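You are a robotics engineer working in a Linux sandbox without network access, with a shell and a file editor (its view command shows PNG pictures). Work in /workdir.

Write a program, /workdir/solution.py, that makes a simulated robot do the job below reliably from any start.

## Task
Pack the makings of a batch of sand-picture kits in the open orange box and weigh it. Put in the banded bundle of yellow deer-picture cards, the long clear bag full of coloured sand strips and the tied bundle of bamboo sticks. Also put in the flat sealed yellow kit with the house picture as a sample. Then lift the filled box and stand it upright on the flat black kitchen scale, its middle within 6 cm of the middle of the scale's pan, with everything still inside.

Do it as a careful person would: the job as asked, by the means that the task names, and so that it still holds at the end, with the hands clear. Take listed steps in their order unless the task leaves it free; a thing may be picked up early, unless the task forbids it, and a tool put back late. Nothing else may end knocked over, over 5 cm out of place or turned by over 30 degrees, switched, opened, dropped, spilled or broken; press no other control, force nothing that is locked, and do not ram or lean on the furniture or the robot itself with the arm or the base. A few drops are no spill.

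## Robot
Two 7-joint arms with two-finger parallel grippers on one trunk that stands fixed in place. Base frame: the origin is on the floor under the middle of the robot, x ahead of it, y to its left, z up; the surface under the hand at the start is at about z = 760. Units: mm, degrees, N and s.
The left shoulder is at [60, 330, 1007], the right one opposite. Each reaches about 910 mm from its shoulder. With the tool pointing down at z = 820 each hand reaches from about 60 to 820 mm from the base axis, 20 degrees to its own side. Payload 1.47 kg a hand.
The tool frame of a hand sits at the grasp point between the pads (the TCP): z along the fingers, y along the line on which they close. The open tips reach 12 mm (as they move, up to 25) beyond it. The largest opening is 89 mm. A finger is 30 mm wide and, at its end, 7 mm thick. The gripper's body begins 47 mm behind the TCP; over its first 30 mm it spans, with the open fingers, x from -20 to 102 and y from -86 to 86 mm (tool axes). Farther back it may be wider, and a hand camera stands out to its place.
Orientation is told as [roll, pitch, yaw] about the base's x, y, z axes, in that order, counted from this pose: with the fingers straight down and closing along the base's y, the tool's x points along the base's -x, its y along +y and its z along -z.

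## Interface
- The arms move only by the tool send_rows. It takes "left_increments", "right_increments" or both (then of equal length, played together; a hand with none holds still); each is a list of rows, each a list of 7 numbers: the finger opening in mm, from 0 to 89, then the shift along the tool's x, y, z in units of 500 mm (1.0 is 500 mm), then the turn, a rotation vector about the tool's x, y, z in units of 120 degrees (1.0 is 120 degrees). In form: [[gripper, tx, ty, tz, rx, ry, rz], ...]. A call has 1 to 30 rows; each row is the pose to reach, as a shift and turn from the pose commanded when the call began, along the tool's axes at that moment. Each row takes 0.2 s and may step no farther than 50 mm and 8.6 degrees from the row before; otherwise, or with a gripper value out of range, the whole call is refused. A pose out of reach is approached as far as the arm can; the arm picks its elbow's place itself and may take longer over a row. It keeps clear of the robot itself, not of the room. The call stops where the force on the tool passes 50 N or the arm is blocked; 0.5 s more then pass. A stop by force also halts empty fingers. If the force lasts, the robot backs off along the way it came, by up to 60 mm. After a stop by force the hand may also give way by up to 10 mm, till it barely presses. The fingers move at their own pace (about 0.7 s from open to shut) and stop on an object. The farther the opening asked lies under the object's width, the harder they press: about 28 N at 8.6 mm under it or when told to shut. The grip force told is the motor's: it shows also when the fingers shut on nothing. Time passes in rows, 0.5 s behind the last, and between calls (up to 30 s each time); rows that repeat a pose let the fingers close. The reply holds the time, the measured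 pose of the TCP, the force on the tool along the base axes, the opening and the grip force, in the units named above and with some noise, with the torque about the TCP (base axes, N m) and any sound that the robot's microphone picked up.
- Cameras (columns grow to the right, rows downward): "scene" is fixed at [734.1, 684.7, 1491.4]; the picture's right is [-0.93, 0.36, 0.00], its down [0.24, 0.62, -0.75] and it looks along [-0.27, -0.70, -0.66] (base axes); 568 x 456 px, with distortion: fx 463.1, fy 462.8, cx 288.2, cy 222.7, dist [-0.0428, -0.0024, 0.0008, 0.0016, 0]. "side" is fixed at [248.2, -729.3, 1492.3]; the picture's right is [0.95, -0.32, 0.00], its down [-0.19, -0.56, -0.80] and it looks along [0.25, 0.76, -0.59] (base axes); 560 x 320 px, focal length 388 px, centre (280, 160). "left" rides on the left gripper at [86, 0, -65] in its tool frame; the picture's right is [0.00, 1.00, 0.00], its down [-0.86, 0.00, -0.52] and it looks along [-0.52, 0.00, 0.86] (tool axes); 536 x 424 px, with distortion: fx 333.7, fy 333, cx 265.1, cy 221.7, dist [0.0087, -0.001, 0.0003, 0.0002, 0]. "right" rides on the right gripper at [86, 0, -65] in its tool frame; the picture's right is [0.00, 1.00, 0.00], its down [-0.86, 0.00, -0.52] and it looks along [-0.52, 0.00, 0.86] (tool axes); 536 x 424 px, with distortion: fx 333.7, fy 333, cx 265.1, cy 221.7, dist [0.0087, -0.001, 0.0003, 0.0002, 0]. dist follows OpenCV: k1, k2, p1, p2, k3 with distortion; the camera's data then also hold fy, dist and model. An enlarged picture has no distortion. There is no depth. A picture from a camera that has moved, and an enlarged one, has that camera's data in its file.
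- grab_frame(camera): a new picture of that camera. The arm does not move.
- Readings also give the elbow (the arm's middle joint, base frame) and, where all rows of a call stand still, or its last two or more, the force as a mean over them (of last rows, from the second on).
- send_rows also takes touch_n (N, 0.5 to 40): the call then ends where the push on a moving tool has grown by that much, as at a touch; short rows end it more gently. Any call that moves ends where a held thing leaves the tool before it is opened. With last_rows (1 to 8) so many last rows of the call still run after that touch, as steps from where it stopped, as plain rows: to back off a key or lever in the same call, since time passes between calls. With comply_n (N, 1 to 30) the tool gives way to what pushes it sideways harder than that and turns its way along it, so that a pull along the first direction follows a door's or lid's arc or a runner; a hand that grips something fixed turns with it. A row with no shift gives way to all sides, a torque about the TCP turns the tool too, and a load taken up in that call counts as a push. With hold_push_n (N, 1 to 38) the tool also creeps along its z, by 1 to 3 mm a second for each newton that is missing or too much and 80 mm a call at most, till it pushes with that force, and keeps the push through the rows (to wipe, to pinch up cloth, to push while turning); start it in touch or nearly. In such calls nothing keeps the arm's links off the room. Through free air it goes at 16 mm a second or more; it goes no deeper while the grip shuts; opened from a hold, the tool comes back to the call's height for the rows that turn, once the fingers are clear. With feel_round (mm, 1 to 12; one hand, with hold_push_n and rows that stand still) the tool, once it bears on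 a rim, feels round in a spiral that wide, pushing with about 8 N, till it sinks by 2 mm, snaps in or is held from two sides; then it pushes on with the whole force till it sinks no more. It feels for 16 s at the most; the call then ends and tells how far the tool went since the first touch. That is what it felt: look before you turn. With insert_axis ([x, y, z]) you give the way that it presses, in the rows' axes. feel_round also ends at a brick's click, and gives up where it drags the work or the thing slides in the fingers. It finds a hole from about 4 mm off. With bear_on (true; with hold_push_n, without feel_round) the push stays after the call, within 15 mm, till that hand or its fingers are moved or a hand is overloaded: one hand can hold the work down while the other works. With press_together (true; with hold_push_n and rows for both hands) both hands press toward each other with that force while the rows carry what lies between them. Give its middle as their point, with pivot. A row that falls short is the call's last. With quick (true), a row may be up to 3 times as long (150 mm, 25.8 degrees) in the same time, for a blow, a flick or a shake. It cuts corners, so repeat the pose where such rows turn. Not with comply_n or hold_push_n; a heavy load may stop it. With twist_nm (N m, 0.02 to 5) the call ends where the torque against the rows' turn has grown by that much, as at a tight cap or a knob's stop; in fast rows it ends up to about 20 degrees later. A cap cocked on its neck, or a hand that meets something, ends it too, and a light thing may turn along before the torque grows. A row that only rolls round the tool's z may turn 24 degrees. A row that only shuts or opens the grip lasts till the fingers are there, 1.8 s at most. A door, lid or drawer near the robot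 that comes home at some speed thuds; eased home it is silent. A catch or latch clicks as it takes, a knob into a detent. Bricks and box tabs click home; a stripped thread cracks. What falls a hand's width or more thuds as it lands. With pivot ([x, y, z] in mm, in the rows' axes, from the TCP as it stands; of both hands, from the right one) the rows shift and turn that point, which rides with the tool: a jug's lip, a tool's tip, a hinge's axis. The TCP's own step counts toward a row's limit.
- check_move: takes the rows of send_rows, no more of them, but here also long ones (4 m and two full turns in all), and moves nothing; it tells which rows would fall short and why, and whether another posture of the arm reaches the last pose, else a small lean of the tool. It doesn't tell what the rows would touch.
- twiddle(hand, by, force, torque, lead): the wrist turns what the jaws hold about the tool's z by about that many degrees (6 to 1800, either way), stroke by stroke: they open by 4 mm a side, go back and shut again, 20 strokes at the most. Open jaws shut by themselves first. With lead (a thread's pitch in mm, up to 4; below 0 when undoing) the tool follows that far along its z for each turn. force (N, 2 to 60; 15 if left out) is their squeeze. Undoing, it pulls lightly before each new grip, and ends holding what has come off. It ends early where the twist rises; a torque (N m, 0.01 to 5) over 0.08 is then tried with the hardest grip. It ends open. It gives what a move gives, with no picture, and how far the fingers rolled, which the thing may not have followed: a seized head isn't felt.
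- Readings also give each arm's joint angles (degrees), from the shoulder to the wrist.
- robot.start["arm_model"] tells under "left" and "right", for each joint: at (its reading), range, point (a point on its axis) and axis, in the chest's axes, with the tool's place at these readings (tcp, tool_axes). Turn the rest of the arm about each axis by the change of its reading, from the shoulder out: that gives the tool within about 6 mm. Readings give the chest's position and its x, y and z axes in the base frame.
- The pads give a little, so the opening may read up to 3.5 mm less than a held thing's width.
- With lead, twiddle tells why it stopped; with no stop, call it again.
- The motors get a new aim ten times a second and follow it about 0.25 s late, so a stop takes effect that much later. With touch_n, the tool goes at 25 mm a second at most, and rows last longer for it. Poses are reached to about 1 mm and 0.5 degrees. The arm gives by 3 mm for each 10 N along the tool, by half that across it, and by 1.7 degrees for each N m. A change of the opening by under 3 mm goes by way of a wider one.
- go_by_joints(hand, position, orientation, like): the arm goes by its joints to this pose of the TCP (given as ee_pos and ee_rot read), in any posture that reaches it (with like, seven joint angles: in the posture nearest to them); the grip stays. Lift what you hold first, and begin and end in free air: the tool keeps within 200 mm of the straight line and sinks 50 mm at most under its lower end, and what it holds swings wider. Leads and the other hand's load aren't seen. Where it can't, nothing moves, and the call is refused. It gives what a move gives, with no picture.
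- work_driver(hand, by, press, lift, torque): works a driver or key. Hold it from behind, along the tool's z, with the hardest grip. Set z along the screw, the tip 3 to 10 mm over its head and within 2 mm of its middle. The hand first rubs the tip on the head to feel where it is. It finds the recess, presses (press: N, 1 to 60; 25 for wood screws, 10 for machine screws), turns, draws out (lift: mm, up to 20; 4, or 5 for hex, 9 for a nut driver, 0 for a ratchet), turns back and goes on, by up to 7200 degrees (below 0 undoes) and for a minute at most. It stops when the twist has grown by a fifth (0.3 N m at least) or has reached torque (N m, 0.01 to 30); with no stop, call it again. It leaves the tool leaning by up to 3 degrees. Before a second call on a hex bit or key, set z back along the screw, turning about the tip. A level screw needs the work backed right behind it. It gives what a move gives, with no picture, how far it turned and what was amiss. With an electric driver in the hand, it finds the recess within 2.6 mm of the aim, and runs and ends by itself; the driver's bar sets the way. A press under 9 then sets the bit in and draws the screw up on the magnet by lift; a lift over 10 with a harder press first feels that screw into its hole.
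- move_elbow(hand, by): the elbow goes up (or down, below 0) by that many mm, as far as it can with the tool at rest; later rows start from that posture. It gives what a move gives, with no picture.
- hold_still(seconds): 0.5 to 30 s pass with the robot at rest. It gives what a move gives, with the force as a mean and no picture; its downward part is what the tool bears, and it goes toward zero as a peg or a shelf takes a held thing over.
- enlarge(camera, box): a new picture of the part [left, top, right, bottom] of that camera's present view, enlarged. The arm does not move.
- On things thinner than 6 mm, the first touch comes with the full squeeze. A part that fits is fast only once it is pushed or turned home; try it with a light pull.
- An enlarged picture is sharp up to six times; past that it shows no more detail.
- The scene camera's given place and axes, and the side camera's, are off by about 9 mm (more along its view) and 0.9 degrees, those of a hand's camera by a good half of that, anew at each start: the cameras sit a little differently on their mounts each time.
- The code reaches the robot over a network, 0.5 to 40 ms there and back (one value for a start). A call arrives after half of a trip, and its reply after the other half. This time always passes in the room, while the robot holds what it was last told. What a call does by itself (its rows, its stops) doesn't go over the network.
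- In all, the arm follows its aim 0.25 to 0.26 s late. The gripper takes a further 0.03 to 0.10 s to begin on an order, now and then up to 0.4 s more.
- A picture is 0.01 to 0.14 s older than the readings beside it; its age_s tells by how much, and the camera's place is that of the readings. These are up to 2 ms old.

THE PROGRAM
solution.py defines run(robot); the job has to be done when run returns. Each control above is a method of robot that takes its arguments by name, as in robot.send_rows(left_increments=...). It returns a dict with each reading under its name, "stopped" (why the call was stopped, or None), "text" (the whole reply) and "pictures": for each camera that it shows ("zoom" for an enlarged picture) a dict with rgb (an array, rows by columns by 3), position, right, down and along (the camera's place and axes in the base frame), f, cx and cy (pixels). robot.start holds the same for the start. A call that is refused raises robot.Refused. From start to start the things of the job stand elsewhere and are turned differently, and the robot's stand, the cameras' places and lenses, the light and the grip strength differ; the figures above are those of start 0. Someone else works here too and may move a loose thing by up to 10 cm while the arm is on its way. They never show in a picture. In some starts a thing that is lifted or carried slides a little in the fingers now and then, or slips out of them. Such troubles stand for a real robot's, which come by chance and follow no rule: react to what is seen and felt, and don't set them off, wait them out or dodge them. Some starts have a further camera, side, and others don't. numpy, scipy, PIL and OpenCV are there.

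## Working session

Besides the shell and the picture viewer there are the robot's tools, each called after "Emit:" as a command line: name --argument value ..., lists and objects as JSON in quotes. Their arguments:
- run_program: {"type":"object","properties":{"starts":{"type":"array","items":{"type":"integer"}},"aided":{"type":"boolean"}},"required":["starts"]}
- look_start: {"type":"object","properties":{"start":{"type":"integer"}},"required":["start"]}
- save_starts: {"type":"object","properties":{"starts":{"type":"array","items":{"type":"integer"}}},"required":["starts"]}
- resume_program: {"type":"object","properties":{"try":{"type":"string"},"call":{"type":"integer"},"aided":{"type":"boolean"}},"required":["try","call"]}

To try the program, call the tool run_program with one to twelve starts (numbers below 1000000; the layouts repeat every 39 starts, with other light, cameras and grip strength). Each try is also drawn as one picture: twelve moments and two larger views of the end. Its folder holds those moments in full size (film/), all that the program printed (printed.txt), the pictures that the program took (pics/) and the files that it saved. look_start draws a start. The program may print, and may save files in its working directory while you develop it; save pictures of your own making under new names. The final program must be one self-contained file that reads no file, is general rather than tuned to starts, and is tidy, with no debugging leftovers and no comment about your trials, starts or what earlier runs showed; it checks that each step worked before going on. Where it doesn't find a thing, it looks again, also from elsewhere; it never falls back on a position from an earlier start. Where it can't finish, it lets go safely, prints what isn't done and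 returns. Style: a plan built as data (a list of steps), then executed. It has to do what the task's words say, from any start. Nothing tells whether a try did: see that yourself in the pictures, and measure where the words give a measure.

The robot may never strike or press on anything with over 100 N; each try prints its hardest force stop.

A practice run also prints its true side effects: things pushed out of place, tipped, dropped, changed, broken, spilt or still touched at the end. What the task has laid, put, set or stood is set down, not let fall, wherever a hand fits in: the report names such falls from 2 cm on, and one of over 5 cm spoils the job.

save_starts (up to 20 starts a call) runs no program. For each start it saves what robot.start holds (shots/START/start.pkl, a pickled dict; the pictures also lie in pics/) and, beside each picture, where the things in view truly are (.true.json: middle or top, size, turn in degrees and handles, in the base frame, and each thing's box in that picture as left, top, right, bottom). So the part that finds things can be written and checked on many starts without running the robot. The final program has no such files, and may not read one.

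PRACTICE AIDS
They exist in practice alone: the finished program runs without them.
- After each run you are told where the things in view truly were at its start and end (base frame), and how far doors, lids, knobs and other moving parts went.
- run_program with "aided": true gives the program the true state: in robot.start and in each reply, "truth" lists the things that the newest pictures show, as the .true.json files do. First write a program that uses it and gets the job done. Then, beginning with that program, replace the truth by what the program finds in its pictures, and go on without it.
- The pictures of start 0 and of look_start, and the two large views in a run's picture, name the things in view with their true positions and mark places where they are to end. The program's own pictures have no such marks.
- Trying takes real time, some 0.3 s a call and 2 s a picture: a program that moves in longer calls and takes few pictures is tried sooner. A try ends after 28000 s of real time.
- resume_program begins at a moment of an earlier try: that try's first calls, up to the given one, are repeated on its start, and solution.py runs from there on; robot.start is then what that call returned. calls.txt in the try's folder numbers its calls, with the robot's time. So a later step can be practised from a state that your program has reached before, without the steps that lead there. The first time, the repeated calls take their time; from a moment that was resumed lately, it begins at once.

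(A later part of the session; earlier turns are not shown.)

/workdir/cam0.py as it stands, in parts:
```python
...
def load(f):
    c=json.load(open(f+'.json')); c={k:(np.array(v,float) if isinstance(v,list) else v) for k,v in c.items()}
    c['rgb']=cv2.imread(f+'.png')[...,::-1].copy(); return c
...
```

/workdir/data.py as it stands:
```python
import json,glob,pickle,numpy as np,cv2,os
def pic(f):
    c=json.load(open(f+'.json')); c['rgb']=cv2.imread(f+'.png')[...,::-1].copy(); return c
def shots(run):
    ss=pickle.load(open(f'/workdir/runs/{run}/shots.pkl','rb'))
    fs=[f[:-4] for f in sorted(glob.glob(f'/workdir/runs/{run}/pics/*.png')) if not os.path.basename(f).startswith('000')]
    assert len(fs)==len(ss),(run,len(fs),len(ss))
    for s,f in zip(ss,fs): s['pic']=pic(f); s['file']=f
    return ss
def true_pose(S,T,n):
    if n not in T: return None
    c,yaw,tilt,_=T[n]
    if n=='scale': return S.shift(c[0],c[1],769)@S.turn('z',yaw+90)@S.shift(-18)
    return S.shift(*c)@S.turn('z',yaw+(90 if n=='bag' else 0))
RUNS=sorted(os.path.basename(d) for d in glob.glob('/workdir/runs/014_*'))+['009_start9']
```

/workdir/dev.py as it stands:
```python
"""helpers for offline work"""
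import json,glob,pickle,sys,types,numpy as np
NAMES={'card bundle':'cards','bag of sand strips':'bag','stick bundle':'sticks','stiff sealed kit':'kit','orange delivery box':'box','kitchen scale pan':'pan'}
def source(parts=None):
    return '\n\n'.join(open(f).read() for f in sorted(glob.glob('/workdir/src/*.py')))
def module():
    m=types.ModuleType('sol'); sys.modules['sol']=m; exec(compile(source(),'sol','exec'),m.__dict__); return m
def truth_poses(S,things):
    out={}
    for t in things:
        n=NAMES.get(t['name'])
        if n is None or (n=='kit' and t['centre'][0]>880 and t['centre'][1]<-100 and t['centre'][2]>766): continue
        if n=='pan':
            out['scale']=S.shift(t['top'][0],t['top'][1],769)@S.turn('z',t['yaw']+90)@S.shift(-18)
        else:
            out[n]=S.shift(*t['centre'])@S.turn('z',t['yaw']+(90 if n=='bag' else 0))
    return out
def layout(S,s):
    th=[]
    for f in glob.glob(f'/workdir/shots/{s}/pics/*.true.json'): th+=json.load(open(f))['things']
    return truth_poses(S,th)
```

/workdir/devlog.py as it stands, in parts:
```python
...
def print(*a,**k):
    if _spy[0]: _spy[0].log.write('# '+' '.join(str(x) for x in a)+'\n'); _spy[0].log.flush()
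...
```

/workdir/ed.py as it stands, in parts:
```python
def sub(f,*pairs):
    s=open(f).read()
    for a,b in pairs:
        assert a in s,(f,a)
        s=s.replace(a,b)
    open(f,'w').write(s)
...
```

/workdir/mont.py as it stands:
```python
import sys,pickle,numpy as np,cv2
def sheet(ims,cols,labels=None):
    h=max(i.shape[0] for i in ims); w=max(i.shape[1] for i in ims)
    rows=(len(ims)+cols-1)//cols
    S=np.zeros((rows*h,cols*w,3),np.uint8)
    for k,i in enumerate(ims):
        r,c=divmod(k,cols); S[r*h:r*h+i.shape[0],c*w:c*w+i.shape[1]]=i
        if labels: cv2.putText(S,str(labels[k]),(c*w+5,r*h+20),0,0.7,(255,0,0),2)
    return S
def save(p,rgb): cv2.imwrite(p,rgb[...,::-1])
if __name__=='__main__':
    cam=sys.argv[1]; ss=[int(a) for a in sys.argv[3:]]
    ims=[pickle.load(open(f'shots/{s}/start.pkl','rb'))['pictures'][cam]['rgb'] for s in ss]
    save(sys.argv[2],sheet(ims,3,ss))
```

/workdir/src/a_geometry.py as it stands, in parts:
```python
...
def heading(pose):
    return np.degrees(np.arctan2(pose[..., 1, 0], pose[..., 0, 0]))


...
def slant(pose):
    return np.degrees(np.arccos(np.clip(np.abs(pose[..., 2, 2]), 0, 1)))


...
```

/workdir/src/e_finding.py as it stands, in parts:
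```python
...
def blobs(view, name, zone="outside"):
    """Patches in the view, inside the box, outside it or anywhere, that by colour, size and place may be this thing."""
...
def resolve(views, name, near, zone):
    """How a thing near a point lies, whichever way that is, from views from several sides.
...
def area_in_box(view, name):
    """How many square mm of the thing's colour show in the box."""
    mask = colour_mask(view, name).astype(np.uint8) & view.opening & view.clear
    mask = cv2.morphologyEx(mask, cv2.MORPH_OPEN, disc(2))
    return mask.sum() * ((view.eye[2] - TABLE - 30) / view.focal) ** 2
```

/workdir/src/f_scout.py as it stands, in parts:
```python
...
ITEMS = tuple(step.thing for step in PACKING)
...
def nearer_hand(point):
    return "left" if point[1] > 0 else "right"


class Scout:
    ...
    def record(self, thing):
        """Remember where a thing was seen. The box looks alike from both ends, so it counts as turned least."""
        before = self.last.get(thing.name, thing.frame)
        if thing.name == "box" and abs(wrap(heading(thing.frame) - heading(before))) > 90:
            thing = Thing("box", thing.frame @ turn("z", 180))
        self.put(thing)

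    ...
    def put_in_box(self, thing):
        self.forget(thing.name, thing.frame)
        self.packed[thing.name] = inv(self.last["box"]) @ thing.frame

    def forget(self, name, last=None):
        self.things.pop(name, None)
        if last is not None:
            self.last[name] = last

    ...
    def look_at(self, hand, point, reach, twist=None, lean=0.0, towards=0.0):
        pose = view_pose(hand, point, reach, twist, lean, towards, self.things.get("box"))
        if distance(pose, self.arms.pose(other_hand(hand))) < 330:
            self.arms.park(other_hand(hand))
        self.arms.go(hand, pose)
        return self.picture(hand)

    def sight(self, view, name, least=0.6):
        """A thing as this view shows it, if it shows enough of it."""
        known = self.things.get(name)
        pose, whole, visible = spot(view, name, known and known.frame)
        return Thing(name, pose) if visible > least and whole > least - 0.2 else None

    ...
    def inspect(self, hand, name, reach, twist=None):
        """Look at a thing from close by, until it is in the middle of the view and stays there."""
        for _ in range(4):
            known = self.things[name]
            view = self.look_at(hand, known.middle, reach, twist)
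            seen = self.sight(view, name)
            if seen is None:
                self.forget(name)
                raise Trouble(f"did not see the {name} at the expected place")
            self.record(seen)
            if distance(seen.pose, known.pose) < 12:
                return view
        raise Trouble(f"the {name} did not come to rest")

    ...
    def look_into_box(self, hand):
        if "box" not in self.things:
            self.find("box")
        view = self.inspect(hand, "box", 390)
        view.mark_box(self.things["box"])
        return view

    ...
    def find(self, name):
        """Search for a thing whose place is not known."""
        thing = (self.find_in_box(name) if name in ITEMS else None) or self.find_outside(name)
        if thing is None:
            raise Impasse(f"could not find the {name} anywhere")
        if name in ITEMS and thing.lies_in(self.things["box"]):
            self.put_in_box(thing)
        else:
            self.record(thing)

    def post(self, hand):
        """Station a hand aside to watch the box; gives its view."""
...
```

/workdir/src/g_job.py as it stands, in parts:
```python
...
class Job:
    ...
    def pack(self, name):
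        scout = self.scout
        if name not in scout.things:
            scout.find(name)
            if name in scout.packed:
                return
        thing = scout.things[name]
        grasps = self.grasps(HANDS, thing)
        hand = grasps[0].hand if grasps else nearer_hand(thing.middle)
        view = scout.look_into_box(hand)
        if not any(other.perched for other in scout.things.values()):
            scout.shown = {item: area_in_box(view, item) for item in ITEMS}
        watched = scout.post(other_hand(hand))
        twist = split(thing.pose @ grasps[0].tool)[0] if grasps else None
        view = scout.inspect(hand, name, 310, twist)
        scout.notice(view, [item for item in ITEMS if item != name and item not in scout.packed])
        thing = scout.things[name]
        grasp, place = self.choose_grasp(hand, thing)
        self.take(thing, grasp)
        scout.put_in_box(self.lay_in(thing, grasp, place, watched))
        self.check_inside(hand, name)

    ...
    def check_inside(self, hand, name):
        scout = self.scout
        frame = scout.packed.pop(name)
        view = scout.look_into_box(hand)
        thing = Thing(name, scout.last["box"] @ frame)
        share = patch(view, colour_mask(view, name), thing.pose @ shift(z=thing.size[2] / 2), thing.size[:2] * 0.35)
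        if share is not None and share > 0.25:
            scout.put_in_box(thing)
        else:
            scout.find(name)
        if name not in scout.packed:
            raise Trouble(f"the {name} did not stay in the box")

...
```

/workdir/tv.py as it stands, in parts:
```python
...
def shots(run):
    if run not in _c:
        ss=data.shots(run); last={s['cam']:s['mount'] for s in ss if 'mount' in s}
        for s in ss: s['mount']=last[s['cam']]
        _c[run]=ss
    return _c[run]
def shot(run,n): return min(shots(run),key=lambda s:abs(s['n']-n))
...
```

```bash
cd /workdir && cat src/b_planning.py; cat build.sh; cat ed.py; cat devcfg.py devdrop.py
```

```text
# ---------------------------------------------------------------- planning grasps and places

ENOUGH, AMPLE = 2.0, 10.0                # the least clearance to go by, and one beyond which more is worth little
CARRY = TABLE + SIZE["box"][2] + 25.0    # underside of a thing on its way over the rim
HANDY = np.array([540.0, 0.0])           # where both hands work with ease
BOX_LIFT, BOX_PROP = 70.0, 9.0           # held by one wall the box droops; the hand rolls against that
BOX_OPENING = 34.0


class Thing:
    """A thing with its own frame; pose and size describe it as it lies, with z the axis that points up."""

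    def __init__(self, name, frame):
        self.name, self.frame = name, frame
        axes = frame[:3, :3]
        up = int(np.argmax(np.abs(axes[2])))
        length, width = sorted({0, 1, 2} - {up}, key=lambda axis: -SIZE[name][axis])
        x, z = axes[:, length], axes[:, up] * np.sign(axes[2, up])
        self.rolls = name == "sticks" and up != 2
        if self.rolls:
            z = unit([0, 0, 1] - x * x[2])
        self.pose = frame.copy()
        self.pose[:3, :3] = np.column_stack([x, np.cross(z, x), z])
        self.size = SIZE[name][[length, width, up]]
        self.middle = frame[:3, 3]
        half_height = np.abs(self.pose[2, :3]) @ self.size / 2
        self.bottom, self.top = self.middle[2] - half_height, self.middle[2] + half_height
        self.round = self.size[0] == self.size[1]
        self.too_wide = self.size[1] > WIDEST
        self.perched = name != "box" and self.top > TABLE + SIZE["box"][2]

    @property
    def outline(self):
        if not self.round:
            return outline(self.size)
        ring = apply(turn("z", np.arange(0, 360, 30)), np.array([[0.5, 0, -0.5], [0.5, 0, 0.5]]) * self.size)
        return ring.reshape(-1, 3)

    @property
    def sides(self):
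        """The turns of the hand about the thing at which the jaws span it."""
        return (0, 180) if self.round or self.size[0] > WIDEST - 20 else (0, 90, 180, 270)

    def laid(self, pose):
        """The same thing with the same side up, at another pose."""
        return Thing(self.name, pose @ inv(self.pose) @ self.frame)

    def covers(self, point):
        return np.all(np.abs((inv(self.pose) @ shift(*point))[:2, 3]) < self.size[:2] / 2 - BOX_LIP)

    def lies_as(self, other, mm, degrees):
        twist = wrap(heading(self.pose) - heading(other.pose), 180)
        return distance(self.pose, other.pose) < mm and (self.name == "sticks" or abs(twist) < degrees)

    def lies_in(self, box):
        return box.covers(self.middle) and self.middle[2] < box.top - 20

    def gap_to(self, other, poses):
        """The level distance between this thing, were it at these poses, and another."""
        tall = [1, 1, 30]
        return np.minimum(block_gap(poses, self.outline, other.pose, other.size * tall),
                          block_gap(other.pose, other.outline, poses, self.size * tall))


@dataclass
class Grasp:
    hand: str
    tool: np.ndarray     # the tool's pose in the thing's pose
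    width: float         # what the jaws close on
    score: float = 0.0

    @property
    def opening(self):
        return min(WIDEST, self.width + 20)

    @property
    def release(self):
        return min(WIDEST, self.width + 8)


def worth(margin):
    return np.minimum(margin, AMPLE) + 0.1 * np.clip(margin - AMPLE, 0, 15) + 2 * np.minimum(margin - 6, 0)


def best_of(parts, ranges, count=3000):
    """Search for a good clearance together with a reward: the parameters, their score and clearance."""
    def score(p):
        margin, reward = parts(p)
        return worth(margin) + reward

    p, value = search(score, ranges, count)
    return p[None], value, parts(p[None])[0][0]


def grasp_family(thing, side):
    """The ways to hold a thing from above: width, parameter ranges and a map from those to tool poses.

    The parameters are the swing round a round thing, the pitch, the shift along it and the grip's depth.
    """
    if thing.too_wide:
        width = KIT_STRIP_SIZE[1]
        height = KIT_SLAB + tip_reach(width) - thing.size[2] / 2
        tool = shift(*KIT_STRIP, height) @ turn("z", side) @ DOWN
        return width, [(0, 0)] * 4, lambda p: np.tile(tool, (len(p), 1, 1))
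    length, width = np.roll(thing.size[:2], side // 90)
    deepest = min(38.0, thing.size[2] - 3.0)
    axis, swing = ("z", 90.0) if thing.round else ("x", 14.0 * (thing.rolls and width < length))
    along = 0.2 * length * (width < length)

    def tools(p):
        pitch, roll = np.radians(p[:, 1]), np.radians(p[:, 0]) * (axis == "x")
        tips = tip_reach(width - 3) * np.cos(pitch) + 16 * np.abs(np.sin(pitch)) + 0.8 * width * np.abs(roll)
        grip = shift(p[:, 2] + 10 * np.sin(pitch), 0, thing.size[2] / 2 - p[:, 3] + tips) @ turn("y", p[:, 1]) @ DOWN
        return turn("z", side) @ turn(axis, p[:, 0]) @ grip

    return width, [(-swing, swing), (-40, 40), (-along, along), (min(24.0, deepest - 5), deepest)], tools


def raised(tool, underside):
    """Tool poses lifted so far that a thing with its underside at this height clears the rim."""
    return shift(z=np.maximum(CARRY - underside, 20.0)) @ tool


def arm_margin(hand, tool, underside):
    return np.minimum(comfort(hand, tool), comfort(hand, raised(tool, underside)) + 8)


def pick_margin(hand, tool, opening, thing, box, others):
    """Least clearance of the hand at these tool poses, and of the arm to its limits."""
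    points = hand_points(opening)
    if thing.perched:
        margin = wall_gap(tool, points, box.pose, either_side=True)
    else:
        margin = block_gap(tool, points, box.pose, box.size)
    above_table = list(coordinates(tool, points, shift(z=TABLE)))[2]
    margin = np.minimum(margin, (above_table + np.where(points[:, 2] > 0, 8, -8)).min(-1))
    for other in others:
        if distance(other.pose, thing.pose) < 280:
            margin = np.minimum(margin, block_gap(tool, points, other.pose, other.size) + 3)
    return np.minimum(margin + 1, arm_margin(hand, tool, thing.bottom))


def place_ranges(thing):
    """A place is given by x, y and turn in the box, and by a slight lean for where reach is short."""
    lean = 0.0 if thing.size[2] > 35 else 12.0
    return [(-half, half) for half in (*BOX_INSIDE, 180.0, lean, lean)]


def place_poses(p, thing, box, base):
    """Poses in the box with the thing resting on the base, or on the floor if there is none, and their undersides."""
    lean = turn("x", p[:, 3]) @ turn("y", p[:, 4])
    height = np.abs(lean[:, 2, :3]) @ thing.size / 2
    level = np.full(len(p), base.top if base else box.bottom + BOX_FLOOR)
    poses = box.pose @ shift(p[:, 0], p[:, 1], level + height - box.middle[2]) @ turn("z", p[:, 2]) @ lean
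    if base:
        over_face = list(coordinates(poses, corners(thing.size), base.pose))[2].min(-1) - base.size[2] / 2
        sink = np.maximum(over_face / base.pose[2, 2], 0)
        poses, level = shift(z=-sink) @ poses, level - sink
    return poses, level


def place_score(grasp, p, thing, box, contents, base):
    """Least clearance when laying the thing down this way, and a small reward for doing it neatly."""
    poses, level = place_poses(p, thing, box, base)
    tool, points = poses @ grasp.tool, hand_points(grasp.release)
    margin = np.minimum(wall_gap(tool, points, box.pose), wall_gap(poses, thing.outline, box.pose))
    room, neat = np.full(len(p), 30.0), -0.7 * np.hypot(p[:, 3], p[:, 4])
    for other in contents:
        if other is base:
            support = (other.size[:2] / 2 - np.abs((inv(other.pose) @ poses)[:, :2, 3])).min(-1)
            headroom = box.top - level - thing.size[2]
            margin = np.minimum(margin, np.minimum(support, headroom) - 5)
            neat = neat + 0.1 * np.minimum(level - box.bottom, 50) - 0.3 * slant(other.pose)
        else:
            room = np.minimum(room, np.where(other.top > level + 2, thing.gap_to(other, poses), np.inf))
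        if other.top > level.min() + 2:
            margin = np.minimum(margin, block_gap(tool, points, other.pose, other.size) + 3)
    margin = np.minimum(np.minimum(margin, room + 2), arm_margin(grasp.hand, tool, level))
    if thing.size[1] > 60:
        neat = neat - 0.03 * np.hypot(p[:, 0], p[:, 1])
    return margin, neat + 0.05 * room


def bases_for(thing, contents):
    """What a thing may be laid on: the floor (None), and for a flat thing also the flat things already in."""
    if thing.size[2] > 35 or thing.rolls:
        return [None]
    return [None] + [other for other in contents if not (other.round or other.rolls)]


def can_pick(hand, thing, side, box, others):
    width, ranges, tools = grasp_family(thing, side)
    opening = Grasp(hand, None, width).opening
    _, margin = search(lambda p: pick_margin(hand, thing.pose @ tools(p), opening, thing, box, others), ranges, 400, 4)
    return margin > ENOUGH


def plan_grasps(hands, thing, box, contents, others):
    """Grasps, best first, with which the thing can both be taken up and be laid in the box."""
    found = []
    for hand, side in product(hands, thing.sides):
        if not can_pick(hand, thing, side, box, others):
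            continue
        width, ranges, tools = grasp_family(thing, side)
        for base in bases_for(thing, contents):
            def parts(p):
                grasp = Grasp(hand, tools(p), width)
                margin, neat = place_score(grasp, p[:, 4:], thing, box, contents, base)
                free = pick_margin(hand, thing.pose @ grasp.tool, grasp.opening, thing, box, others)
                firm = 0.3 * p[:, 3] - np.abs(p[:, :3]) @ [0.15 * thing.rolls, 0.04, 0.1] - 0.05 * width
                return np.minimum(margin, free), neat + firm

            p, score, margin = best_of(parts, ranges + place_ranges(thing))
            if margin > ENOUGH:
                found.append(Grasp(hand, tools(p)[0], width, score + 0.005 * SIDE[hand] * thing.middle[1]))
    return sorted(found, key=lambda grasp: -grasp.score)


def plan_place(thing, grasp, box, contents):
    """Where in the box to lay a held thing: its pose there, or None if there is no room."""
    found = []
    for base in bases_for(thing, contents):
        p, score, margin = best_of(lambda p: place_score(grasp, p, thing, box, contents, base), place_ranges(thing))
        if margin > 0:
            found.append((score, place_poses(p, thing, box, base)[0][0]))
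    return max(found, key=lambda place: place[0])[1] if found else None


def plan_slide(thing, others, reach, wish):
    """A shift over the table that takes a thing clear of others and, by the weight wish, to where it is handy.

    It never leads away from the handy middle, since the rim of the workspace is not known to be free.
    """
    def away(p):
        return np.linalg.norm(thing.middle[:2] + p - HANDY, axis=-1) - np.linalg.norm(thing.middle[:2] - HANDY)

    def score(p):
        value = -wish * away(p) - 0.1 * np.linalg.norm(p, axis=-1) - np.maximum(away(p) - 15, 0)
        for other in others:
            start, half, end = (thing.gap_to(other, shift(*(share * p).T) @ thing.pose) for share in (0, 0.5, 1))
            value = value + np.minimum(end - 32, 0) + 5 * np.minimum(half - np.minimum(start, 10), 0)
        return value

    return search(score, [(-reach, reach)] * 2, 1000, 5)[0]


def plan_fingertip(thing, slide, box, others):
    """A hand and its pose, with shut fingers on top of a thing, from which it can draw the thing along."""
    found = []
    for hand in HANDS:
        def tools(p):
            return (thing.pose @ shift(p[:, 0], p[:, 1], thing.size[2] / 2) @ turn("z", p[:, 2]) @ turn("y", p[:, 3])
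                    @ DOWN @ shift(z=-tip_reach(0.0)))

        def parts(p):
            tool = tools(p)
            margin = np.minimum(pick_margin(hand, tool, 0.0, thing, box, others), comfort(hand, shift(*slide) @ tool))
            return margin, -0.1 * np.abs(p[:, [0, 1, 3]]).sum(-1)

        p, score, margin = best_of(parts, [(-half, half) for half in (*thing.size[:2] * 0.25, 180, 25)], 1000)
        if margin > ENOUGH:
            found.append((score, hand, tools(p)[0]))
    return max(found, key=lambda option: option[0])[1:] if found else (None, None)


def way_to_scale(box, scale, way_round):
    """Stations for the carried box: lifted, drawn in from what stands behind it, turned, over the pan and on it."""
    end = scale.pose @ shift(PAN_OFFSET + 8, 0, (scale.size[2] + box.size[2]) / 2) @ turn("z", 90 + way_round)
    level = TABLE + box.size[2] / 2 + BOX_LIFT
    lifted = shift(*box.middle[:2], level) @ turn("z", heading(box.pose))
    over = shift(z=level - end[2, 3]) @ end
    if distance(lifted, over) < 90:
        return [lifted, over, end]
    near = min(lifted[0, 3], over[0, 3]) - 35
    drawn = shift(min(near - lifted[0, 3], -45)) @ lifted
    turned = shift(near - over[0, 3], 0.4 * (lifted[1, 3] - over[1, 3])) @ over
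    return [lifted, drawn, turned, over, end]


def through(stations, step):
    """Poses along the straight ways from each station to the next."""
    return [pose for start, end in zip(stations, stations[1:]) for pose in straight(start, end, step)]


def propped(tool):
    """A grip on the box's wall, rolled about the rim so as to raise the box's far side."""
    out = turn("x", -BOX_PROP * np.sign(tool[..., 1, 3])) @ tool
    out[..., :3, 3] = tool[..., :3, 3]
    return out


def plan_box_grasps(box, ways, others):
    """Grips on a long wall, best first, each with one of the ways along which it can take the box."""
    found, points = [], hand_points(BOX_OPENING)
    for hand, wall, flip, way in product(HANDS, (0, 180), (0, 180), ways):
        def tools(p):
            return (turn("z", wall) @ shift(p[:, 0], (box.size[1] - BOX_LIP) / 2, box.size[2] / 2 - 12)
                    @ turn("z", flip) @ turn("y", p[:, 1]) @ DOWN)

        def parts(p):
            tool = tools(p)
            held = propped(tool) if len(way) > 1 else tool
            margins = [comfort(hand, shift(z=lift) @ box.pose @ tool) for lift in (0, 70)]
            margins += [comfort(hand, pose @ held) for pose in passed]
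            margins += [block_gap(box.pose @ tool, points, other.pose, other.size) + 6 for other in others]
            return np.min(margins, axis=0), -0.15 * np.abs(p[:, 0]) - 0.08 * np.abs(p[:, 1])

        passed = way + through(way, 50)[::4]
        p, score, margin = best_of(parts, [(-45, 45), (-30, 30)], 300)
        if margin > ENOUGH:
            found.append((Grasp(hand, tools(p)[0], BOX_LIP, score - 0.03 * angle_between(box.pose, way[-1])), way))
    return sorted(found, key=lambda option: -option[0].score)
#!/bin/bash
cd /workdir; python3 -c "import dev; print(dev.source(),end='')" > solution.py
for f in "$@"; do cat $f >> solution.py; done
python3 -m py_compile solution.py && wc -l solution.py
def sub(f,*pairs):
    s=open(f).read()
    for a,b in pairs:
        assert a in s,(f,a)
        s=s.replace(a,b)
    open(f,'w').write(s)
def between(f,a,b,new):
    s=open(f).read(); i=s.index(a); j=s.index(b,i) if b else len(s); open(f,'w').write(s[:i]+new+s[j:])
A,B,C,D,E,F,G=['/workdir/src/'+n+'.py' for n in 'a_geometry b_planning c_motion d_camera e_finding f_scout g_job'.split()]
SEED='b'; DROPS=dict(cards=0.6,bag=0.6,sticks=0.7,kit=0.5,box=0.3)
# practice-only mishaps: open the fingers at awkward points of the first carry of some things
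import random as _rnd
_dropped=set(); _R=[]
_carry=Job.carry
def _carry_drop(self,poses,**o):
    if not _R:
        _R.append(_rnd.Random(str(self.robot.start['left_ee_pos'])+str(self.robot.start['left_ft_torque'])+SEED))
        _dropped.update(n for n in SIZE if _R[0].random()>DROPS.get(n,0))
    R=_R[0]; n=self.load.name; h=self.load.hand
    if n not in _dropped:
        k=None
        if n=='box':
            if o and R.random()<0.3: k=R.randrange(len(poses))
        elif len(poses)>10:
            rel=inv(self.load.home)@self.scout.last[n]; box=self.scout.things['box']
            fine=[p for a,b in zip(poses,poses[1:]) for p in straight(a,b,8)]
            gap=[(np.abs((inv(box.pose)@p@rel)[:2,3])-[120,90]).max() for p in fine]
            want=R.uniform(-70,-25) if R.random()<0.45 else R.uniform(30,110) if n=='kit' else R.uniform(0,90)
            cut=next((i for i,g in enumerate(gap) if g<want and fine[i][2,3]>880),None)
            if cut:
                j=int(np.argmin([distance(p,fine[cut]) for p in poses])); poses=poses[:j]+[fine[cut]]; k=j; print('DROP gap',n,round(gap[cut]))
        if k is not None:
            _dropped.add(n); self.arms.follow(h,poses[:k+1],**o); self.arms.grip(h,89 if n!='box' else 60); print('DROP',n)
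            return self.check_load()
    return _carry(self,poses,**o)
Job.carry=_carry_drop
```

```bash
cd /workdir && cp -r src src_bak2 && python3 - <<'E'
from ed import *
sub(F,('''    def forget(self, name, last=None):''','''    def take_stock(self, view):
        """Note how much of each thing's colour shows in the box, unless something lies across its rim."""
        if not any(thing.perched for thing in self.things.values()):
            self.shown = {name: area_in_box(view, name) for name in ITEMS}

    def forget(self, name, last=None):'''),
('''            view = self.look_at(hand, known.middle, reach, twist)
            seen = self.sight(view, name)
            if seen is None:
                self.forget(name)
''','''            for lean in (0, 20, -20):
                view = self.look_at(hand, known.middle, reach, twist, lean, heading(known.pose) + 90)
                seen = self.sight(view, name)
                if seen:
                    break
            else:
                self.forget(name)
'''),
('''            self.put_in_box(thing)
        else:
            self.record(thing)
''','''            self.put_in_box(thing)
            self.take_stock(self.look_into_box(nearer_hand(thing.middle)))
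        else:
            self.record(thing)
'''))
sub(G,('''        view = scout.look_into_box(hand)
        if not any(other.perched for other in scout.things.values()):
            scout.shown = {item: area_in_box(view, item) for item in ITEMS}
''','''        scout.take_stock(scout.look_into_box(hand))
'''),
('''            scout.put_in_box(thing)
        else:
            scout.find(name)
''','''            scout.put_in_box(thing)
            scout.take_stock(view)
        else:
            scout.find(name)
'''))
E
cat devlog.py devlog2.py; cat tv.py; ls runs 2>/dev/null | tail -5; ls
```

```text
# ================= development harness =================
import pickle as _pk
_NAMES={'card bundle':'cards','bag of sand strips':'bag','stick bundle':'sticks','stiff sealed kit':'kit','orange delivery box':'box','kitchen scale pan':'scale'}
class _Spy:
    def __init__(s,robot):
        s._r=robot; s.start=robot.start; s.Refused=robot.Refused; s.T={}; s.log=open('log.txt','w'); s.n=0; s.last=dict(robot.start); s.shots=[]; s._upd(robot.start)
    def _upd(s,o):
        ch=[]
        seen=set()
        for t in o.get('truth') or []:
            n=_NAMES.get(t['name'])
            if not n or (n=='kit' and t['centre'][0]>870 and t['centre'][1]<-80 and t['yaw']==0 and t['centre'][2]==768): continue
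            v=(t.get('centre') or t.get('top'),t['yaw'],t.get('tilt',0),t.get('foot_top_z'))
            old=s.T.get(n)
            if old is None or np.abs(np.array(old[0])-v[0]).max()>1.5 or abs(wrap(old[1]-v[1]))>1.5 or abs(old[2]-v[2])>1.5:
                ch.append(f"{n}{[int(x) for x in v[0]]}y{v[1]:.0f}t{v[2]}".replace(' ',''))
            s.T[n]=v
        return ch
    def __getattr__(s,name):
        def f(**kw):
            o=getattr(s._r,name)(**kw); s.n+=1
            ch=s._upd(o)
            if 'left_ee_pos' in o: s.last.update(o)
            hs=[h for h in HANDS if h+'_increments' in kw or kw.get('hand')==h]
            line=f"{s.n} {name[:5]} "
            if name in('send_rows','go_by_joints'):
                for h in hs:
                    line+=f"t{o['t']} {h[0]} n{len(kw.get(h+'_increments',[]))} {'touch ' if 'touch_n' in kw else ''}{o[h+'_ee_pos']} {o[h+'_ee_rot']} F{o[h+'_wrist_force']} M{np.linalg.norm(o[h+'_ft_torque'][:2]):.2f} w{o[h+'_grip_width']} f{o[h+'_finger_force']} q{[int(q) for q in o[h+'_joint angles']]}".replace(', ',',')
                if o['stopped']: line+=' STOP '+o['stopped'][:75]
                extra=[l for l in o['text'].split('\n') if not l.startswith(('t:','left_','right_','chest','stopped','left joints','right joints'))]
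                if extra: line+=' | '+' | '.join(extra)[:200]
            elif name=='check_move': line+=o['text'][:200]
            elif name in('grab_frame','enlarge'):
                line+=kw['camera']
                s.shots.append(dict(n=s.n,cam=kw['camera'],truth=dict(s.T),read={k:v for k,v in s.last.items() if k.startswith(('left_','right_'))}))
                _pk.dump(s.shots,open('shots.pkl','wb'))
            s.log.write(line+(' >> '+' '.join(ch) if ch else '')+'\n'); s.log.flush()
            return o
        return f
    def _thing(s,n):
        c,yaw,tilt,_=s.T[n]
        if n=='scale': return Thing(n,shift(c[0],c[1],769)@turn('z',yaw+90)@shift(-18),SIZE[n])
        return Thing(n,shift(*c)@turn('z',yaw+(90 if n=='bag' else 0)),SIZE[n])
_print=print
_spy=[None]
def print(*a,**k):
    if _spy[0]: _spy[0].log.write('# '+' '.join(str(x) for x in a)+'\n'); _spy[0].log.flush()
_run=run
def run(robot):
    _spy[0]=_Spy(robot); _run(_spy[0])
# extra dev logging
def _wrap_log(cls,name,fmt):
    old=getattr(cls,name)
    def f(self,*a,**k):
        r=old(self,*a,**k)
        try:
            s=fmt(self,a,r)
            if s: _spy[0].log.write('  ~ '+s+'\n'); _spy[0].log.flush()
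        except Exception as e: _spy[0].log.write(f'  ~ logerr {name} {e}\n')
        return r
    setattr(cls,name,f)
def _th(t): return 'None' if t is None else f"{t.name}{t.middle.round(1).tolist()} h{heading(t.pose):.0f} s{slant(t.frame):.0f}"
_wrap_log(Scout,'record',lambda s,a,r:'record '+_th(a[0]))
_wrap_log(Scout,'examine',lambda s,a,r:f"examine {a[0]} {np.round(a[1])} -> {_th(None if r[0] is None else Thing(a[0],r[0]))} {r[1]:.2f} {r[2]}")
_wrap_log(Scout,'stays_put',lambda s,a,r:f"stays_put {r}")
_wrap_log(Scout,'box_has_moved',lambda s,a,r:f"box_has_moved {r}")
_wrap_log(Scout,'find_in_box',lambda s,a,r:f"find_in_box {_th(r)} shown { {k:int(v) for k,v in s.shown.items()} }")
_wrap_log(Job,'choose_grasp',lambda s,a,r:f"grasp {r[0].hand} score {r[0].score:.1f} at {r[0].tool[:3,3].round()} pitch {slant(r[0].tool):.0f} place {r[1][:3,3].round()} h{heading(r[1]):.0f} lean {slant(r[1]):.0f}")
_wrap_log(Arms,'lower',lambda s,a,r:f"lower high {r:.1f}")
_spot=spot
def spot(view,name,prior=None):
    r=_spot(view,name,prior)
    if prior is not None and _spy[0]: _spy[0].log.write(f"  ~ spot {name} {r[1]:.2f} {r[2]:.2f} {'' if r[0] is None else r[0][:3,3].round(1)}\n")
    return r
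_pic=Scout.picture
def _picture(self,hand):
    v=_pic(self,hand); sh=_spy[0].shots[-1]; sh['mount']=self.mounts[hand]; sh['things']={n:t.frame for n,t in self.things.items()}
    _pk.dump(_spy[0].shots,open('shots.pkl','wb')); return v
Scout.picture=_picture
"""tv.py name run:callno ... : mask/fit montage from logged shots"""
import dev,numpy as np,cv2,sys,pickle,glob,os
import data
from mont import sheet,save
S=dev.module(); np.set_printoptions(suppress=True,linewidth=200)
class FakeArms(S.Arms):
    def __init__(s,r): s.readings=r
def view(s,mount=None):
    v=S.View(s['pic']); h=s['cam']; v.pose=v.told@(s['mount'] if mount is None else mount)
    a=FakeArms(s['read']); v.hide(a.parts(h)[:4]+a.parts(S.other_hand(h)))
    b=s['things'].get('box')
    if b is None: b=data.true_pose(S,s['truth'],'box')
    if b is not None: v.mark_box(S.Thing('box',b))
    return v
_c={}
def shots(run):
    if run not in _c:
        ss=data.shots(run); last={s['cam']:s['mount'] for s in ss if 'mount' in s}
        for s in ss: s['mount']=last[s['cam']]
        _c[run]=ss
    return _c[run]
def shot(run,n): return min(shots(run),key=lambda s:abs(s['n']-n))
if __name__=='__main__':
    name=sys.argv[1].rstrip('+'); inside=sys.argv[1].endswith('+'); ims=[]
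    for a in sys.argv[2:]:
        run,ns=a.split(':')
        for n in ns.split(','):
            s=shot(run,int(n)); v=view(s)
            im=np.clip(v.rgb,0,255).astype(np.uint8)
            if name!='-':
                m=S.colour_mask(v,name)>0; im[m]=im[m]//2+np.array([0,0,120],np.uint8); im[v.clear==0]//=2
                for b in S.blobs(v,name,"inside" if inside else "outside"):
                    x,y=b.edge.round().astype(int).T; im[y,x]=(255,0,0)
                r=S.spot(v,name,s['things'].get(name)); print(run,s['n'],None if r[0] is None else r[0][:3,3].round(1),np.round(r[1:],2),s['truth'].get(name))
                if r[0] is not None: cv2.polylines(im,[S.shape_outline(v,name,r[0])[0].round().astype(np.int32)],True,(0,255,0),1)
            cv2.putText(im,f"{run[4:]}:{s['n']}",(5,18),0,0.6,(255,255,0),2); ims.append(im)
    save('v/a.png',sheet(ims,3))
031_start24
031_start26
031_start32
031_start38
031_start8
__pycache__
build.sh
cam0.py
cmp.py
cmp2.py
data.py
dev.py
devaid.py
devcfg.py
devdrop.py
devlog.py
devlog2.py
ed.py
fallback_018.py
find.pkl
lib0.py
mont.py
mounts.pkl
old_job.py
pics
rep.py
runs
sh.py
shots
slides.py
solution.py
src
src_bak1
src_bak2
start0
t7.py
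t_cal.py
t_e.py
t_find.py
t_g.py
t_k.py
t_m.py
t_plan.py
t_r.py
t_r2.py
t_reg.py
t_reg2.py
t_s.py
t_shape.py
t_st.py
t_st2.py
t_w.py
tools_list.py
tv.py
v
x_chk.py
x_data.py
x_kit.py
x_slide.py
```

```bash
cd /workdir && ls runs | grep 031; cat data.py | head -40; grep -n -E '^#|~ (find_in|examine)|>> .*bag' runs/031_start18/log.txt | cut -c1-200 | head -60
```

```text
031_start1
031_start18
031_start19
031_start21
031_start22
031_start24
031_start26
031_start32
031_start38
031_start8
import json,glob,pickle,numpy as np,cv2,os
def pic(f):
    c=json.load(open(f+'.json')); c['rgb']=cv2.imread(f+'.png')[...,::-1].copy(); return c
def shots(run):
    ss=pickle.load(open(f'/workdir/runs/{run}/shots.pkl','rb'))
    fs=[f[:-4] for f in sorted(glob.glob(f'/workdir/runs/{run}/pics/*.png')) if not os.path.basename(f).startswith('000')]
    assert len(fs)==len(ss),(run,len(fs),len(ss))
    for s,f in zip(ss,fs): s['pic']=pic(f); s['file']=f
    return ss
def true_pose(S,T,n):
    if n not in T: return None
    c,yaw,tilt,_=T[n]
    if n=='scale': return S.shift(c[0],c[1],769)@S.turn('z',yaw+90)@S.shift(-18)
    return S.shift(*c)@S.turn('z',yaw+(90 if n=='bag' else 0))
RUNS=sorted(os.path.basename(d) for d in glob.glob('/workdir/runs/014_*'))+['009_start9']
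30:# Done: find the things on the table
68:# Done: put the bundle of deer cards in the box
91:58 send_ t128.8 l n4 [462.9,49.9,790.0] [-0.2,16.3,44.5] F[0.7,-0.5,1.2] M0.19 w77.0 f28.5 q[-6,27,37,119,-1,42,-106] >> bag[466,53,772]y-46t0
92:# DROP gap bag -40
93:59 send_ t133.3 l n20 [685.2,101.7,926.8] [2.2,16.7,100.1] F[0.6,0.0,-1.5] M0.02 w77.0 f27.8 q[-2,39,25,74,0,63,-63] >> bag[684,106,909]y9t2
94:60 send_ t134.8 l n4 [684.9,101.7,926.4] [2.2,16.7,100.1] F[0.3,0.1,0.2] M0.01 w88.7 f0.0 q[-2,39,25,74,0,63,-63] >> bag[674,143,816]y-49t80
95:# DROP bag
96:# Trying to put the bag of sand strips in the box: the bag slipped out of the fingers
101:  ~ find_in_box None shown {'cards': 6427, 'bag': 0, 'sticks': 0, 'kit': 6427}
125:# Trying to put the bag of sand strips in the box: could not find the bag anywhere
147:# DROP gap sticks -37
151:# DROP sticks
152:# Trying to put the bundle of bamboo sticks in the box: the sticks slipped out of the fingers
164:  ~ examine sticks [765. 187. 790.] -> sticks[762.2, 184.9, 775.5] h25 s90 0.64 True
165:  ~ find_in_box sticks[762.2, 184.9, 775.5] h25 s90 shown {'cards': 7038, 'bag': 410, 'sticks': 0, 'kit': 7113}
166:# Done: put the bundle of bamboo sticks in the box
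226:# Trying to put the sealed house kit in the box: the kit found no rest in the box
238:  ~ find_in_box None shown {'cards': 6985, 'bag': 333, 'sticks': 1203, 'kit': 7081}
249:  ~ examine kit [459. 303. 764.] -> kit[455.5, 313.5, 763.5] h100 s0 0.97 True
301:188 send_ t403.8 l n23 touch [692.4,108.4,892.0] [-0.2,-0.3,165.5] F[-0.9,0.8,1.1] M0.04 w56.0 f27.6 q[-134,-56,127,60,41,80,-12] STOP stopped in row 9 (left hand): the force on the tool changed b
303:189 send_ t406.0 l n8 [694.1,109.0,919.2] [0.4,0.0,165.6] F[0.1,-0.5,0.2] M0.04 w56.0 f28.0 q[-135,-55,127,57,41,83,-12] >> bag[673,144,816]y-49t80 kit[732,105,898]y-15t0
311:# Trying to put the sealed house kit in the box: the kit found no rest in the box
322:  ~ find_in_box None shown {'cards': 6980, 'bag': 282, 'sticks': 1063, 'kit': 7038}
332:  ~ examine kit [454. 317. 764.] -> kit[454.7, 312.3, 763.5] h100 s0 0.97 True
380:233 send_ t493.4 l n23 touch [690.8,107.9,891.4] [0.7,1.5,168.1] F[-0.3,0.3,1.0] M0.03 w55.5 f28.1 q[0,47,31,66,-23,70,18] STOP stopped in row 9 (left hand): the force on the tool changed by as mu
387:236 send_ t498.1 l n23 touch [692.3,107.1,891.1] [-0.2,-0.2,165.0] F[0.4,0.9,1.4] M0.02 w55.5 f28.4 q[2,49,30,62,-23,74,15] STOP stopped in row 9 (left hand): the force on the tool changed by as m
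389:237 send_ t500.4 l n8 [694.1,107.3,919.6] [0.0,0.3,165.0] F[-0.9,-0.6,-0.4] M0.02 w55.5 f27.9 q[3,48,30,59,-22,77,14] >> bag[673,147,815]y-54t82 kit[733,103,898]y-15t0
390:# Trying to put the sealed house kit in the box: the kit found no rest in the box
402:  ~ find_in_box None shown {'cards': 6660, 'bag': 133, 'sticks': 1141, 'kit': 6770}
411:  ~ examine kit [455. 298. 764.] -> kit[454.6, 312.0, 763.5] h100 s0 0.97 True
471:# Trying to put the sealed house kit in the box: the kit found no rest in the box
482:  ~ find_in_box None shown {'cards': 6557, 'bag': 120, 'sticks': 1037, 'kit': 6675}
491:  ~ examine kit [453. 311. 764.] -> kit[453.6, 312.8, 763.5] h100 s0 0.97 True
549:# Trying to put the sealed house kit in the box: the kit found no rest in the box
560:  ~ find_in_box None shown {'cards': 5958, 'bag': 140, 'sticks': 1006, 'kit': 6062}
569:  ~ examine kit [454. 316. 764.] -> kit[452.8, 314.3, 763.5] h100 s0 0.97 True
631:# Trying to put the sealed house kit in the box: the kit found no rest in the box
643:  ~ find_in_box None shown {'cards': 6959, 'bag': 172, 'sticks': 1141, 'kit': 7057}
653:  ~ examine kit [449. 311. 764.] -> kit[451.4, 314.4, 763.5] h100 s0 0.97 True
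715:# Trying to put the sealed house kit in the box: the kit found no rest in the box
726:  ~ find_in_box None shown {'cards': 7090, 'bag': 210, 'sticks': 973, 'kit': 7157}
736:  ~ examine kit [442. 313. 764.] -> kit[450.8, 314.1, 763.5] h101 s0 0.97 True
799:# Trying to put the sealed house kit in the box: the kit found no rest in the box
811:  ~ find_in_box None shown {'cards': 7181, 'bag': 252, 'sticks': 1336, 'kit': 7244}
821:  ~ examine kit [455. 310. 764.] -> kit[451.5, 314.4, 763.5] h100 s0 0.97 True
883:# Trying to put the sealed house kit in the box: the kit found no rest in the box
894:  ~ find_in_box None shown {'cards': 7089, 'bag': 134, 'sticks': 1086, 'kit': 7163}
905:  ~ examine kit [451. 308. 764.] -> kit[450.8, 314.4, 763.5] h100 s0 0.97 True
964:# Trying to put the sealed house kit in the box: the kit found no rest in the box
976:  ~ find_in_box None shown {'cards': 7031, 'bag': 126, 'sticks': 1326, 'kit': 7189}
1001:# Trying to put the bag of sand strips in the box: could not find the bag anywhere
1006:  ~ find_in_box None shown {'cards': 7031, 'bag': 126, 'sticks': 1326, 'kit': 7189}
1015:  ~ examine kit [453. 316. 764.] -> kit[450.1, 313.9, 763.5] h100 s0 0.96 True
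1075:# Trying to put the sealed house kit in the box: the kit found no rest in the box
1086:  ~ find_in_box None shown {'cards': 6999, 'bag': 164, 'sticks': 1213, 'kit': 7108}
1097:  ~ examine kit [449. 312. 764.] -> kit[449.4, 314.4, 763.5] h100 s0 0.96 True
1159:# Trying to put the sealed house kit in the box: the kit found no rest in the box
1171:  ~ find_in_box None shown {'cards': 7162, 'bag': 366, 'sticks': 1152, 'kit': 7272}
1181:  ~ examine kit [453. 304. 764.] -> kit[448.5, 314.3, 763.5] h100 s0 0.97 True
1240:# Trying to put the sealed house kit in the box: the kit found no rest in the box
```

```bash
cd /workdir && sed -n 96,101p runs/031_start18/log.txt | cut -c1-140; sed -n 153,165p runs/031_start18/log.txt | cut -c1-140; cat t_r2.py | head -30
```

```text
# Trying to put the bag of sand strips in the box: the bag slipped out of the fingers
61 send_ t138.4 l n15 [686.7,128.1,1112.1] [0.2,24.5,-179.8] F[0.1,0.5,0.0] M0.03 w88.7 f0.0 q[14,18,8,77,-12,61,25]
62 grab_ left
  ~ spot box 0.94 0.93 [738.  127.2 815. ]
  ~ record box[738.0, 127.2, 815.0] h82 s0
  ~ find_in_box None shown {'cards': 6427, 'bag': 0, 'sticks': 0, 'kit': 6427}
101 go_by t224.9 r n0 [330.4,-479.7,1080.0] [0.0,0.0,-60.1] F[-0.1,-0.5,-0.5] M0.01 w88.9 f0.1 q[-17,-33,-8,128,-4,84,-143]
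102 send_ t227.0 l n8 [687.3,119.4,1109.6] [0.2,24.3,-170.1] F[0.5,0.5,0.3] M0.03 w88.8 f0.0 q[33,21,-15,74,-7,64,32]
103 grab_ left
  ~ spot box 0.96 0.95 [737.8 127.  815. ]
  ~ record box[737.8, 127.0, 815.0] h82 s0
104 send_ t228.9 l n6 [713.0,197.8,1025.0] [0.3,24.4,169.1] F[0.2,1.0,-0.2] M0.00 w88.8 f0.1 q[20,19,-10,90,5,45,-2]
105 grab_ left
106 send_ t230.5 l n5 [680.9,153.4,1014.7] [-13.6,29.6,163.1] F[-0.6,0.4,0.5] M0.06 w88.8 f0.2 q[33,14,-15,102,-19,35,18]
107 grab_ left
108 send_ t232.3 l n6 [700.6,247.6,1013.6] [13.7,29.1,176.4] F[0.2,-0.2,0.4] M0.02 w88.8 f0.1 q[10,14,-6,102,25,36,-19]
109 grab_ left
  ~ examine sticks [765. 187. 790.] -> sticks[762.2, 184.9, 775.5] h25 s90 0.64 True
  ~ find_in_box sticks[762.2, 184.9, 775.5] h25 s90 shown {'cards': 7038, 'bag': 410, 'sticks': 0, 'kit': 7113}
import tv,data,numpy as np,glob,os,re,sys
S=tv.S
for d in ['runs/028_start%d'%i for i in (7,11,12,13,15,17,20,4)]:
    run=os.path.basename(d); L=open(d+'/log.txt').read().split('\n'); grabs=[]; k=0
    for i,l in enumerate(L):
        if ' grab_' in l: grabs.append(int(l.split()[0]))
        m=re.match(r'  ~ examine (\w+) \[(.*?)\] -> (.*)',l)
        if m:
            name=m[1]; near=np.array(m[2].split(),float); zone='inside' if 'find_in_box' in L[i+1] else 'outside'
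            ss=[tv.shot(run,n) for n in grabs[-3:]]; t=ss[-1]['truth'].get(name)
            if t is None or np.linalg.norm(np.array(t[0][:2])-near[:2])>70: continue
            k+=1
            if k>5: break
            p,b,mk=S.resolve([tv.view(s) for s in ss],name,near,zone)
            if p is None: print(run[4:],name,None); continue
            print(run[9:],name,zone[:2],'err',(p[:3,3]-t[0]).round(),'z',t[0][2],'tilt',t[2],'now',round(S.slant(p)),round(b,2),mk,'| was',' '.join(m[3].split()[2:]))
```

```bash
cd /workdir && OMP_NUM_THREADS=1 python3 - <<'E'
import tv,numpy as np
S=tv.S
vs=[tv.view(tv.shot('031_start18',n)) for n in (62,103,105,107,109)]
print([round(S.area_in_box(v,'bag')) for v in vs],[len(S.blobs(v,'bag','inside')) for v in vs])
for trio in (vs[2:],[vs[0],vs[3],vs[4]]):
    p,b,m=S.resolve(trio,'bag',np.array([674,143,816.]),'inside')
    print(None if p is None else (p[:3,3].round(),S.slant(p),S.heading(p)),b,m)
E
python3 tv.py bag+ 031_start18:62,103,105,107,109
```

```text
[360, 0, 121, 0, 0] [1, 0, 0, 0, 0]
None 0.0 False
None 0.0 False
031_start18 62 None [0. 0.] ([674.0, 143.0, 816.0], -49.0, 80, [764.0, 868.0])
031_start18 103 None [0. 0.] ([674.0, 143.0, 816.0], -50.0, 80, [764.0, 868.0])
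031_start18 105 None [0. 0.] ([674.0, 143.0, 816.0], -50.0, 80, [764.0, 868.0])
031_start18 107 None [0. 0.] ([674.0, 143.0, 816.0], -50.0, 80, [764.0, 868.0])
031_start18 109 None [0. 0.] ([674.0, 143.0, 816.0], -50.0, 80, [764.0, 868.0])
```

View /workdir/v/a.png

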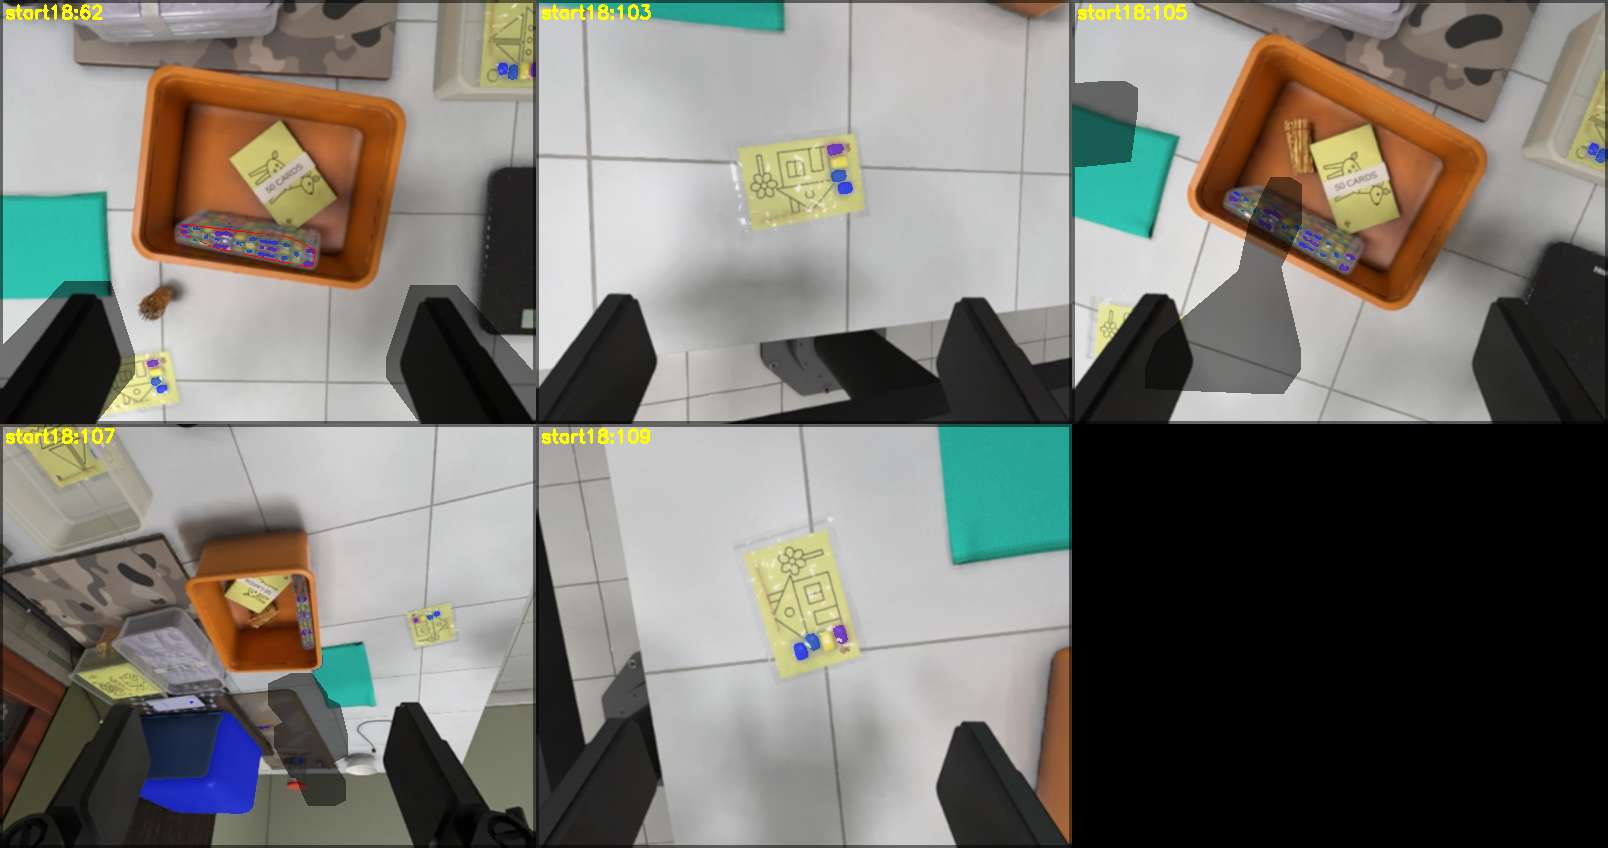

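```bash
cd /workdir && ls runs/031_start18/pics | wc -l; ls runs/031_start18/pics | grep png | sed -n '1,6p;30,50p' | tr '\n' ' '; python3 - <<'E'
import pickle
ss=pickle.load(open('/workdir/runs/031_start18/shots.pkl','rb')); print(len(ss),[(s['n'],s['cam'][0]) for s in ss[24:48]])
E
```

```text
658
000_left.png 000_right.png 000_scene.png 000_side.png 005_left.png 007_left.png 094_right.png 097_right.png 1000_right.png 1003_right.png 1006_right.png 100_right.png 1016_left.png 1019_left.png 1021_left.png 1023_left.png 1025_left.png 1027_left.png 1031_right.png 1034_left.png 1037_left.png 103_left.png 1045_right.png 1048_right.png 1051_right.png 1054_right.png 1057_right.png 325 [(70, 'l'), (73, 'r'), (75, 'r'), (78, 'r'), (80, 'l'), (82, 'r'), (85, 'r'), (87, 'l'), (90, 'r'), (92, 'l'), (95, 'l'), (103, 'l'), (105, 'l'), (107, 'l'), (109, 'l'), (111, 'l'), (115, 'r'), (118, 'l'), (121, 'l'), (127, 'r'), (130, 'r'), (133, 'r'), (136, 'r'), (139, 'r')]
```

```bash
cd /workdir && sed -i "s#sorted(glob.glob(f'/workdir/runs/{run}/pics/\*.png'))#sorted(glob.glob(f'/workdir/runs/{run}/pics/*.png'),key=lambda f:int(os.path.basename(f).split('_')[0]))#" data.py && OMP_NUM_THREADS=1 python3 - <<'E'
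import tv,numpy as np
S=tv.S
vs=[tv.view(tv.shot('031_start18',n)) for n in (62,103,105,107,109)]
print([round(S.area_in_box(v,'bag')) for v in vs],[len(S.blobs(v,'bag','inside')) for v in vs])
for trio in (vs[2:],[vs[0],vs[3],vs[4]]):
    p,b,m=S.resolve(trio,'bag',np.array([674,143,816.]),'inside')
    print(None if p is None else (p[:3,3].round(),S.slant(p),S.heading(p)),b,m)
E
python3 tv.py bag+ 031_start18:105,107,109
```

```text
[360, 323, 361, 356, 116] [1, 1, 0, 1, 0]
None 0.0 False
(array([676., 141., 853.]), np.float64(90.0), np.float64(77.69459707395971)) 0.5006579881656805 False
031_start18 105 None [0. 0.] ([674.0, 143.0, 816.0], -50.0, 80, [764.0, 868.0])
031_start18 107 None [0. 0.] ([674.0, 143.0, 816.0], -50.0, 80, [764.0, 868.0])
031_start18 109 None [0. 0.] ([674.0, 143.0, 816.0], -50.0, 80, [764.0, 868.0])
```

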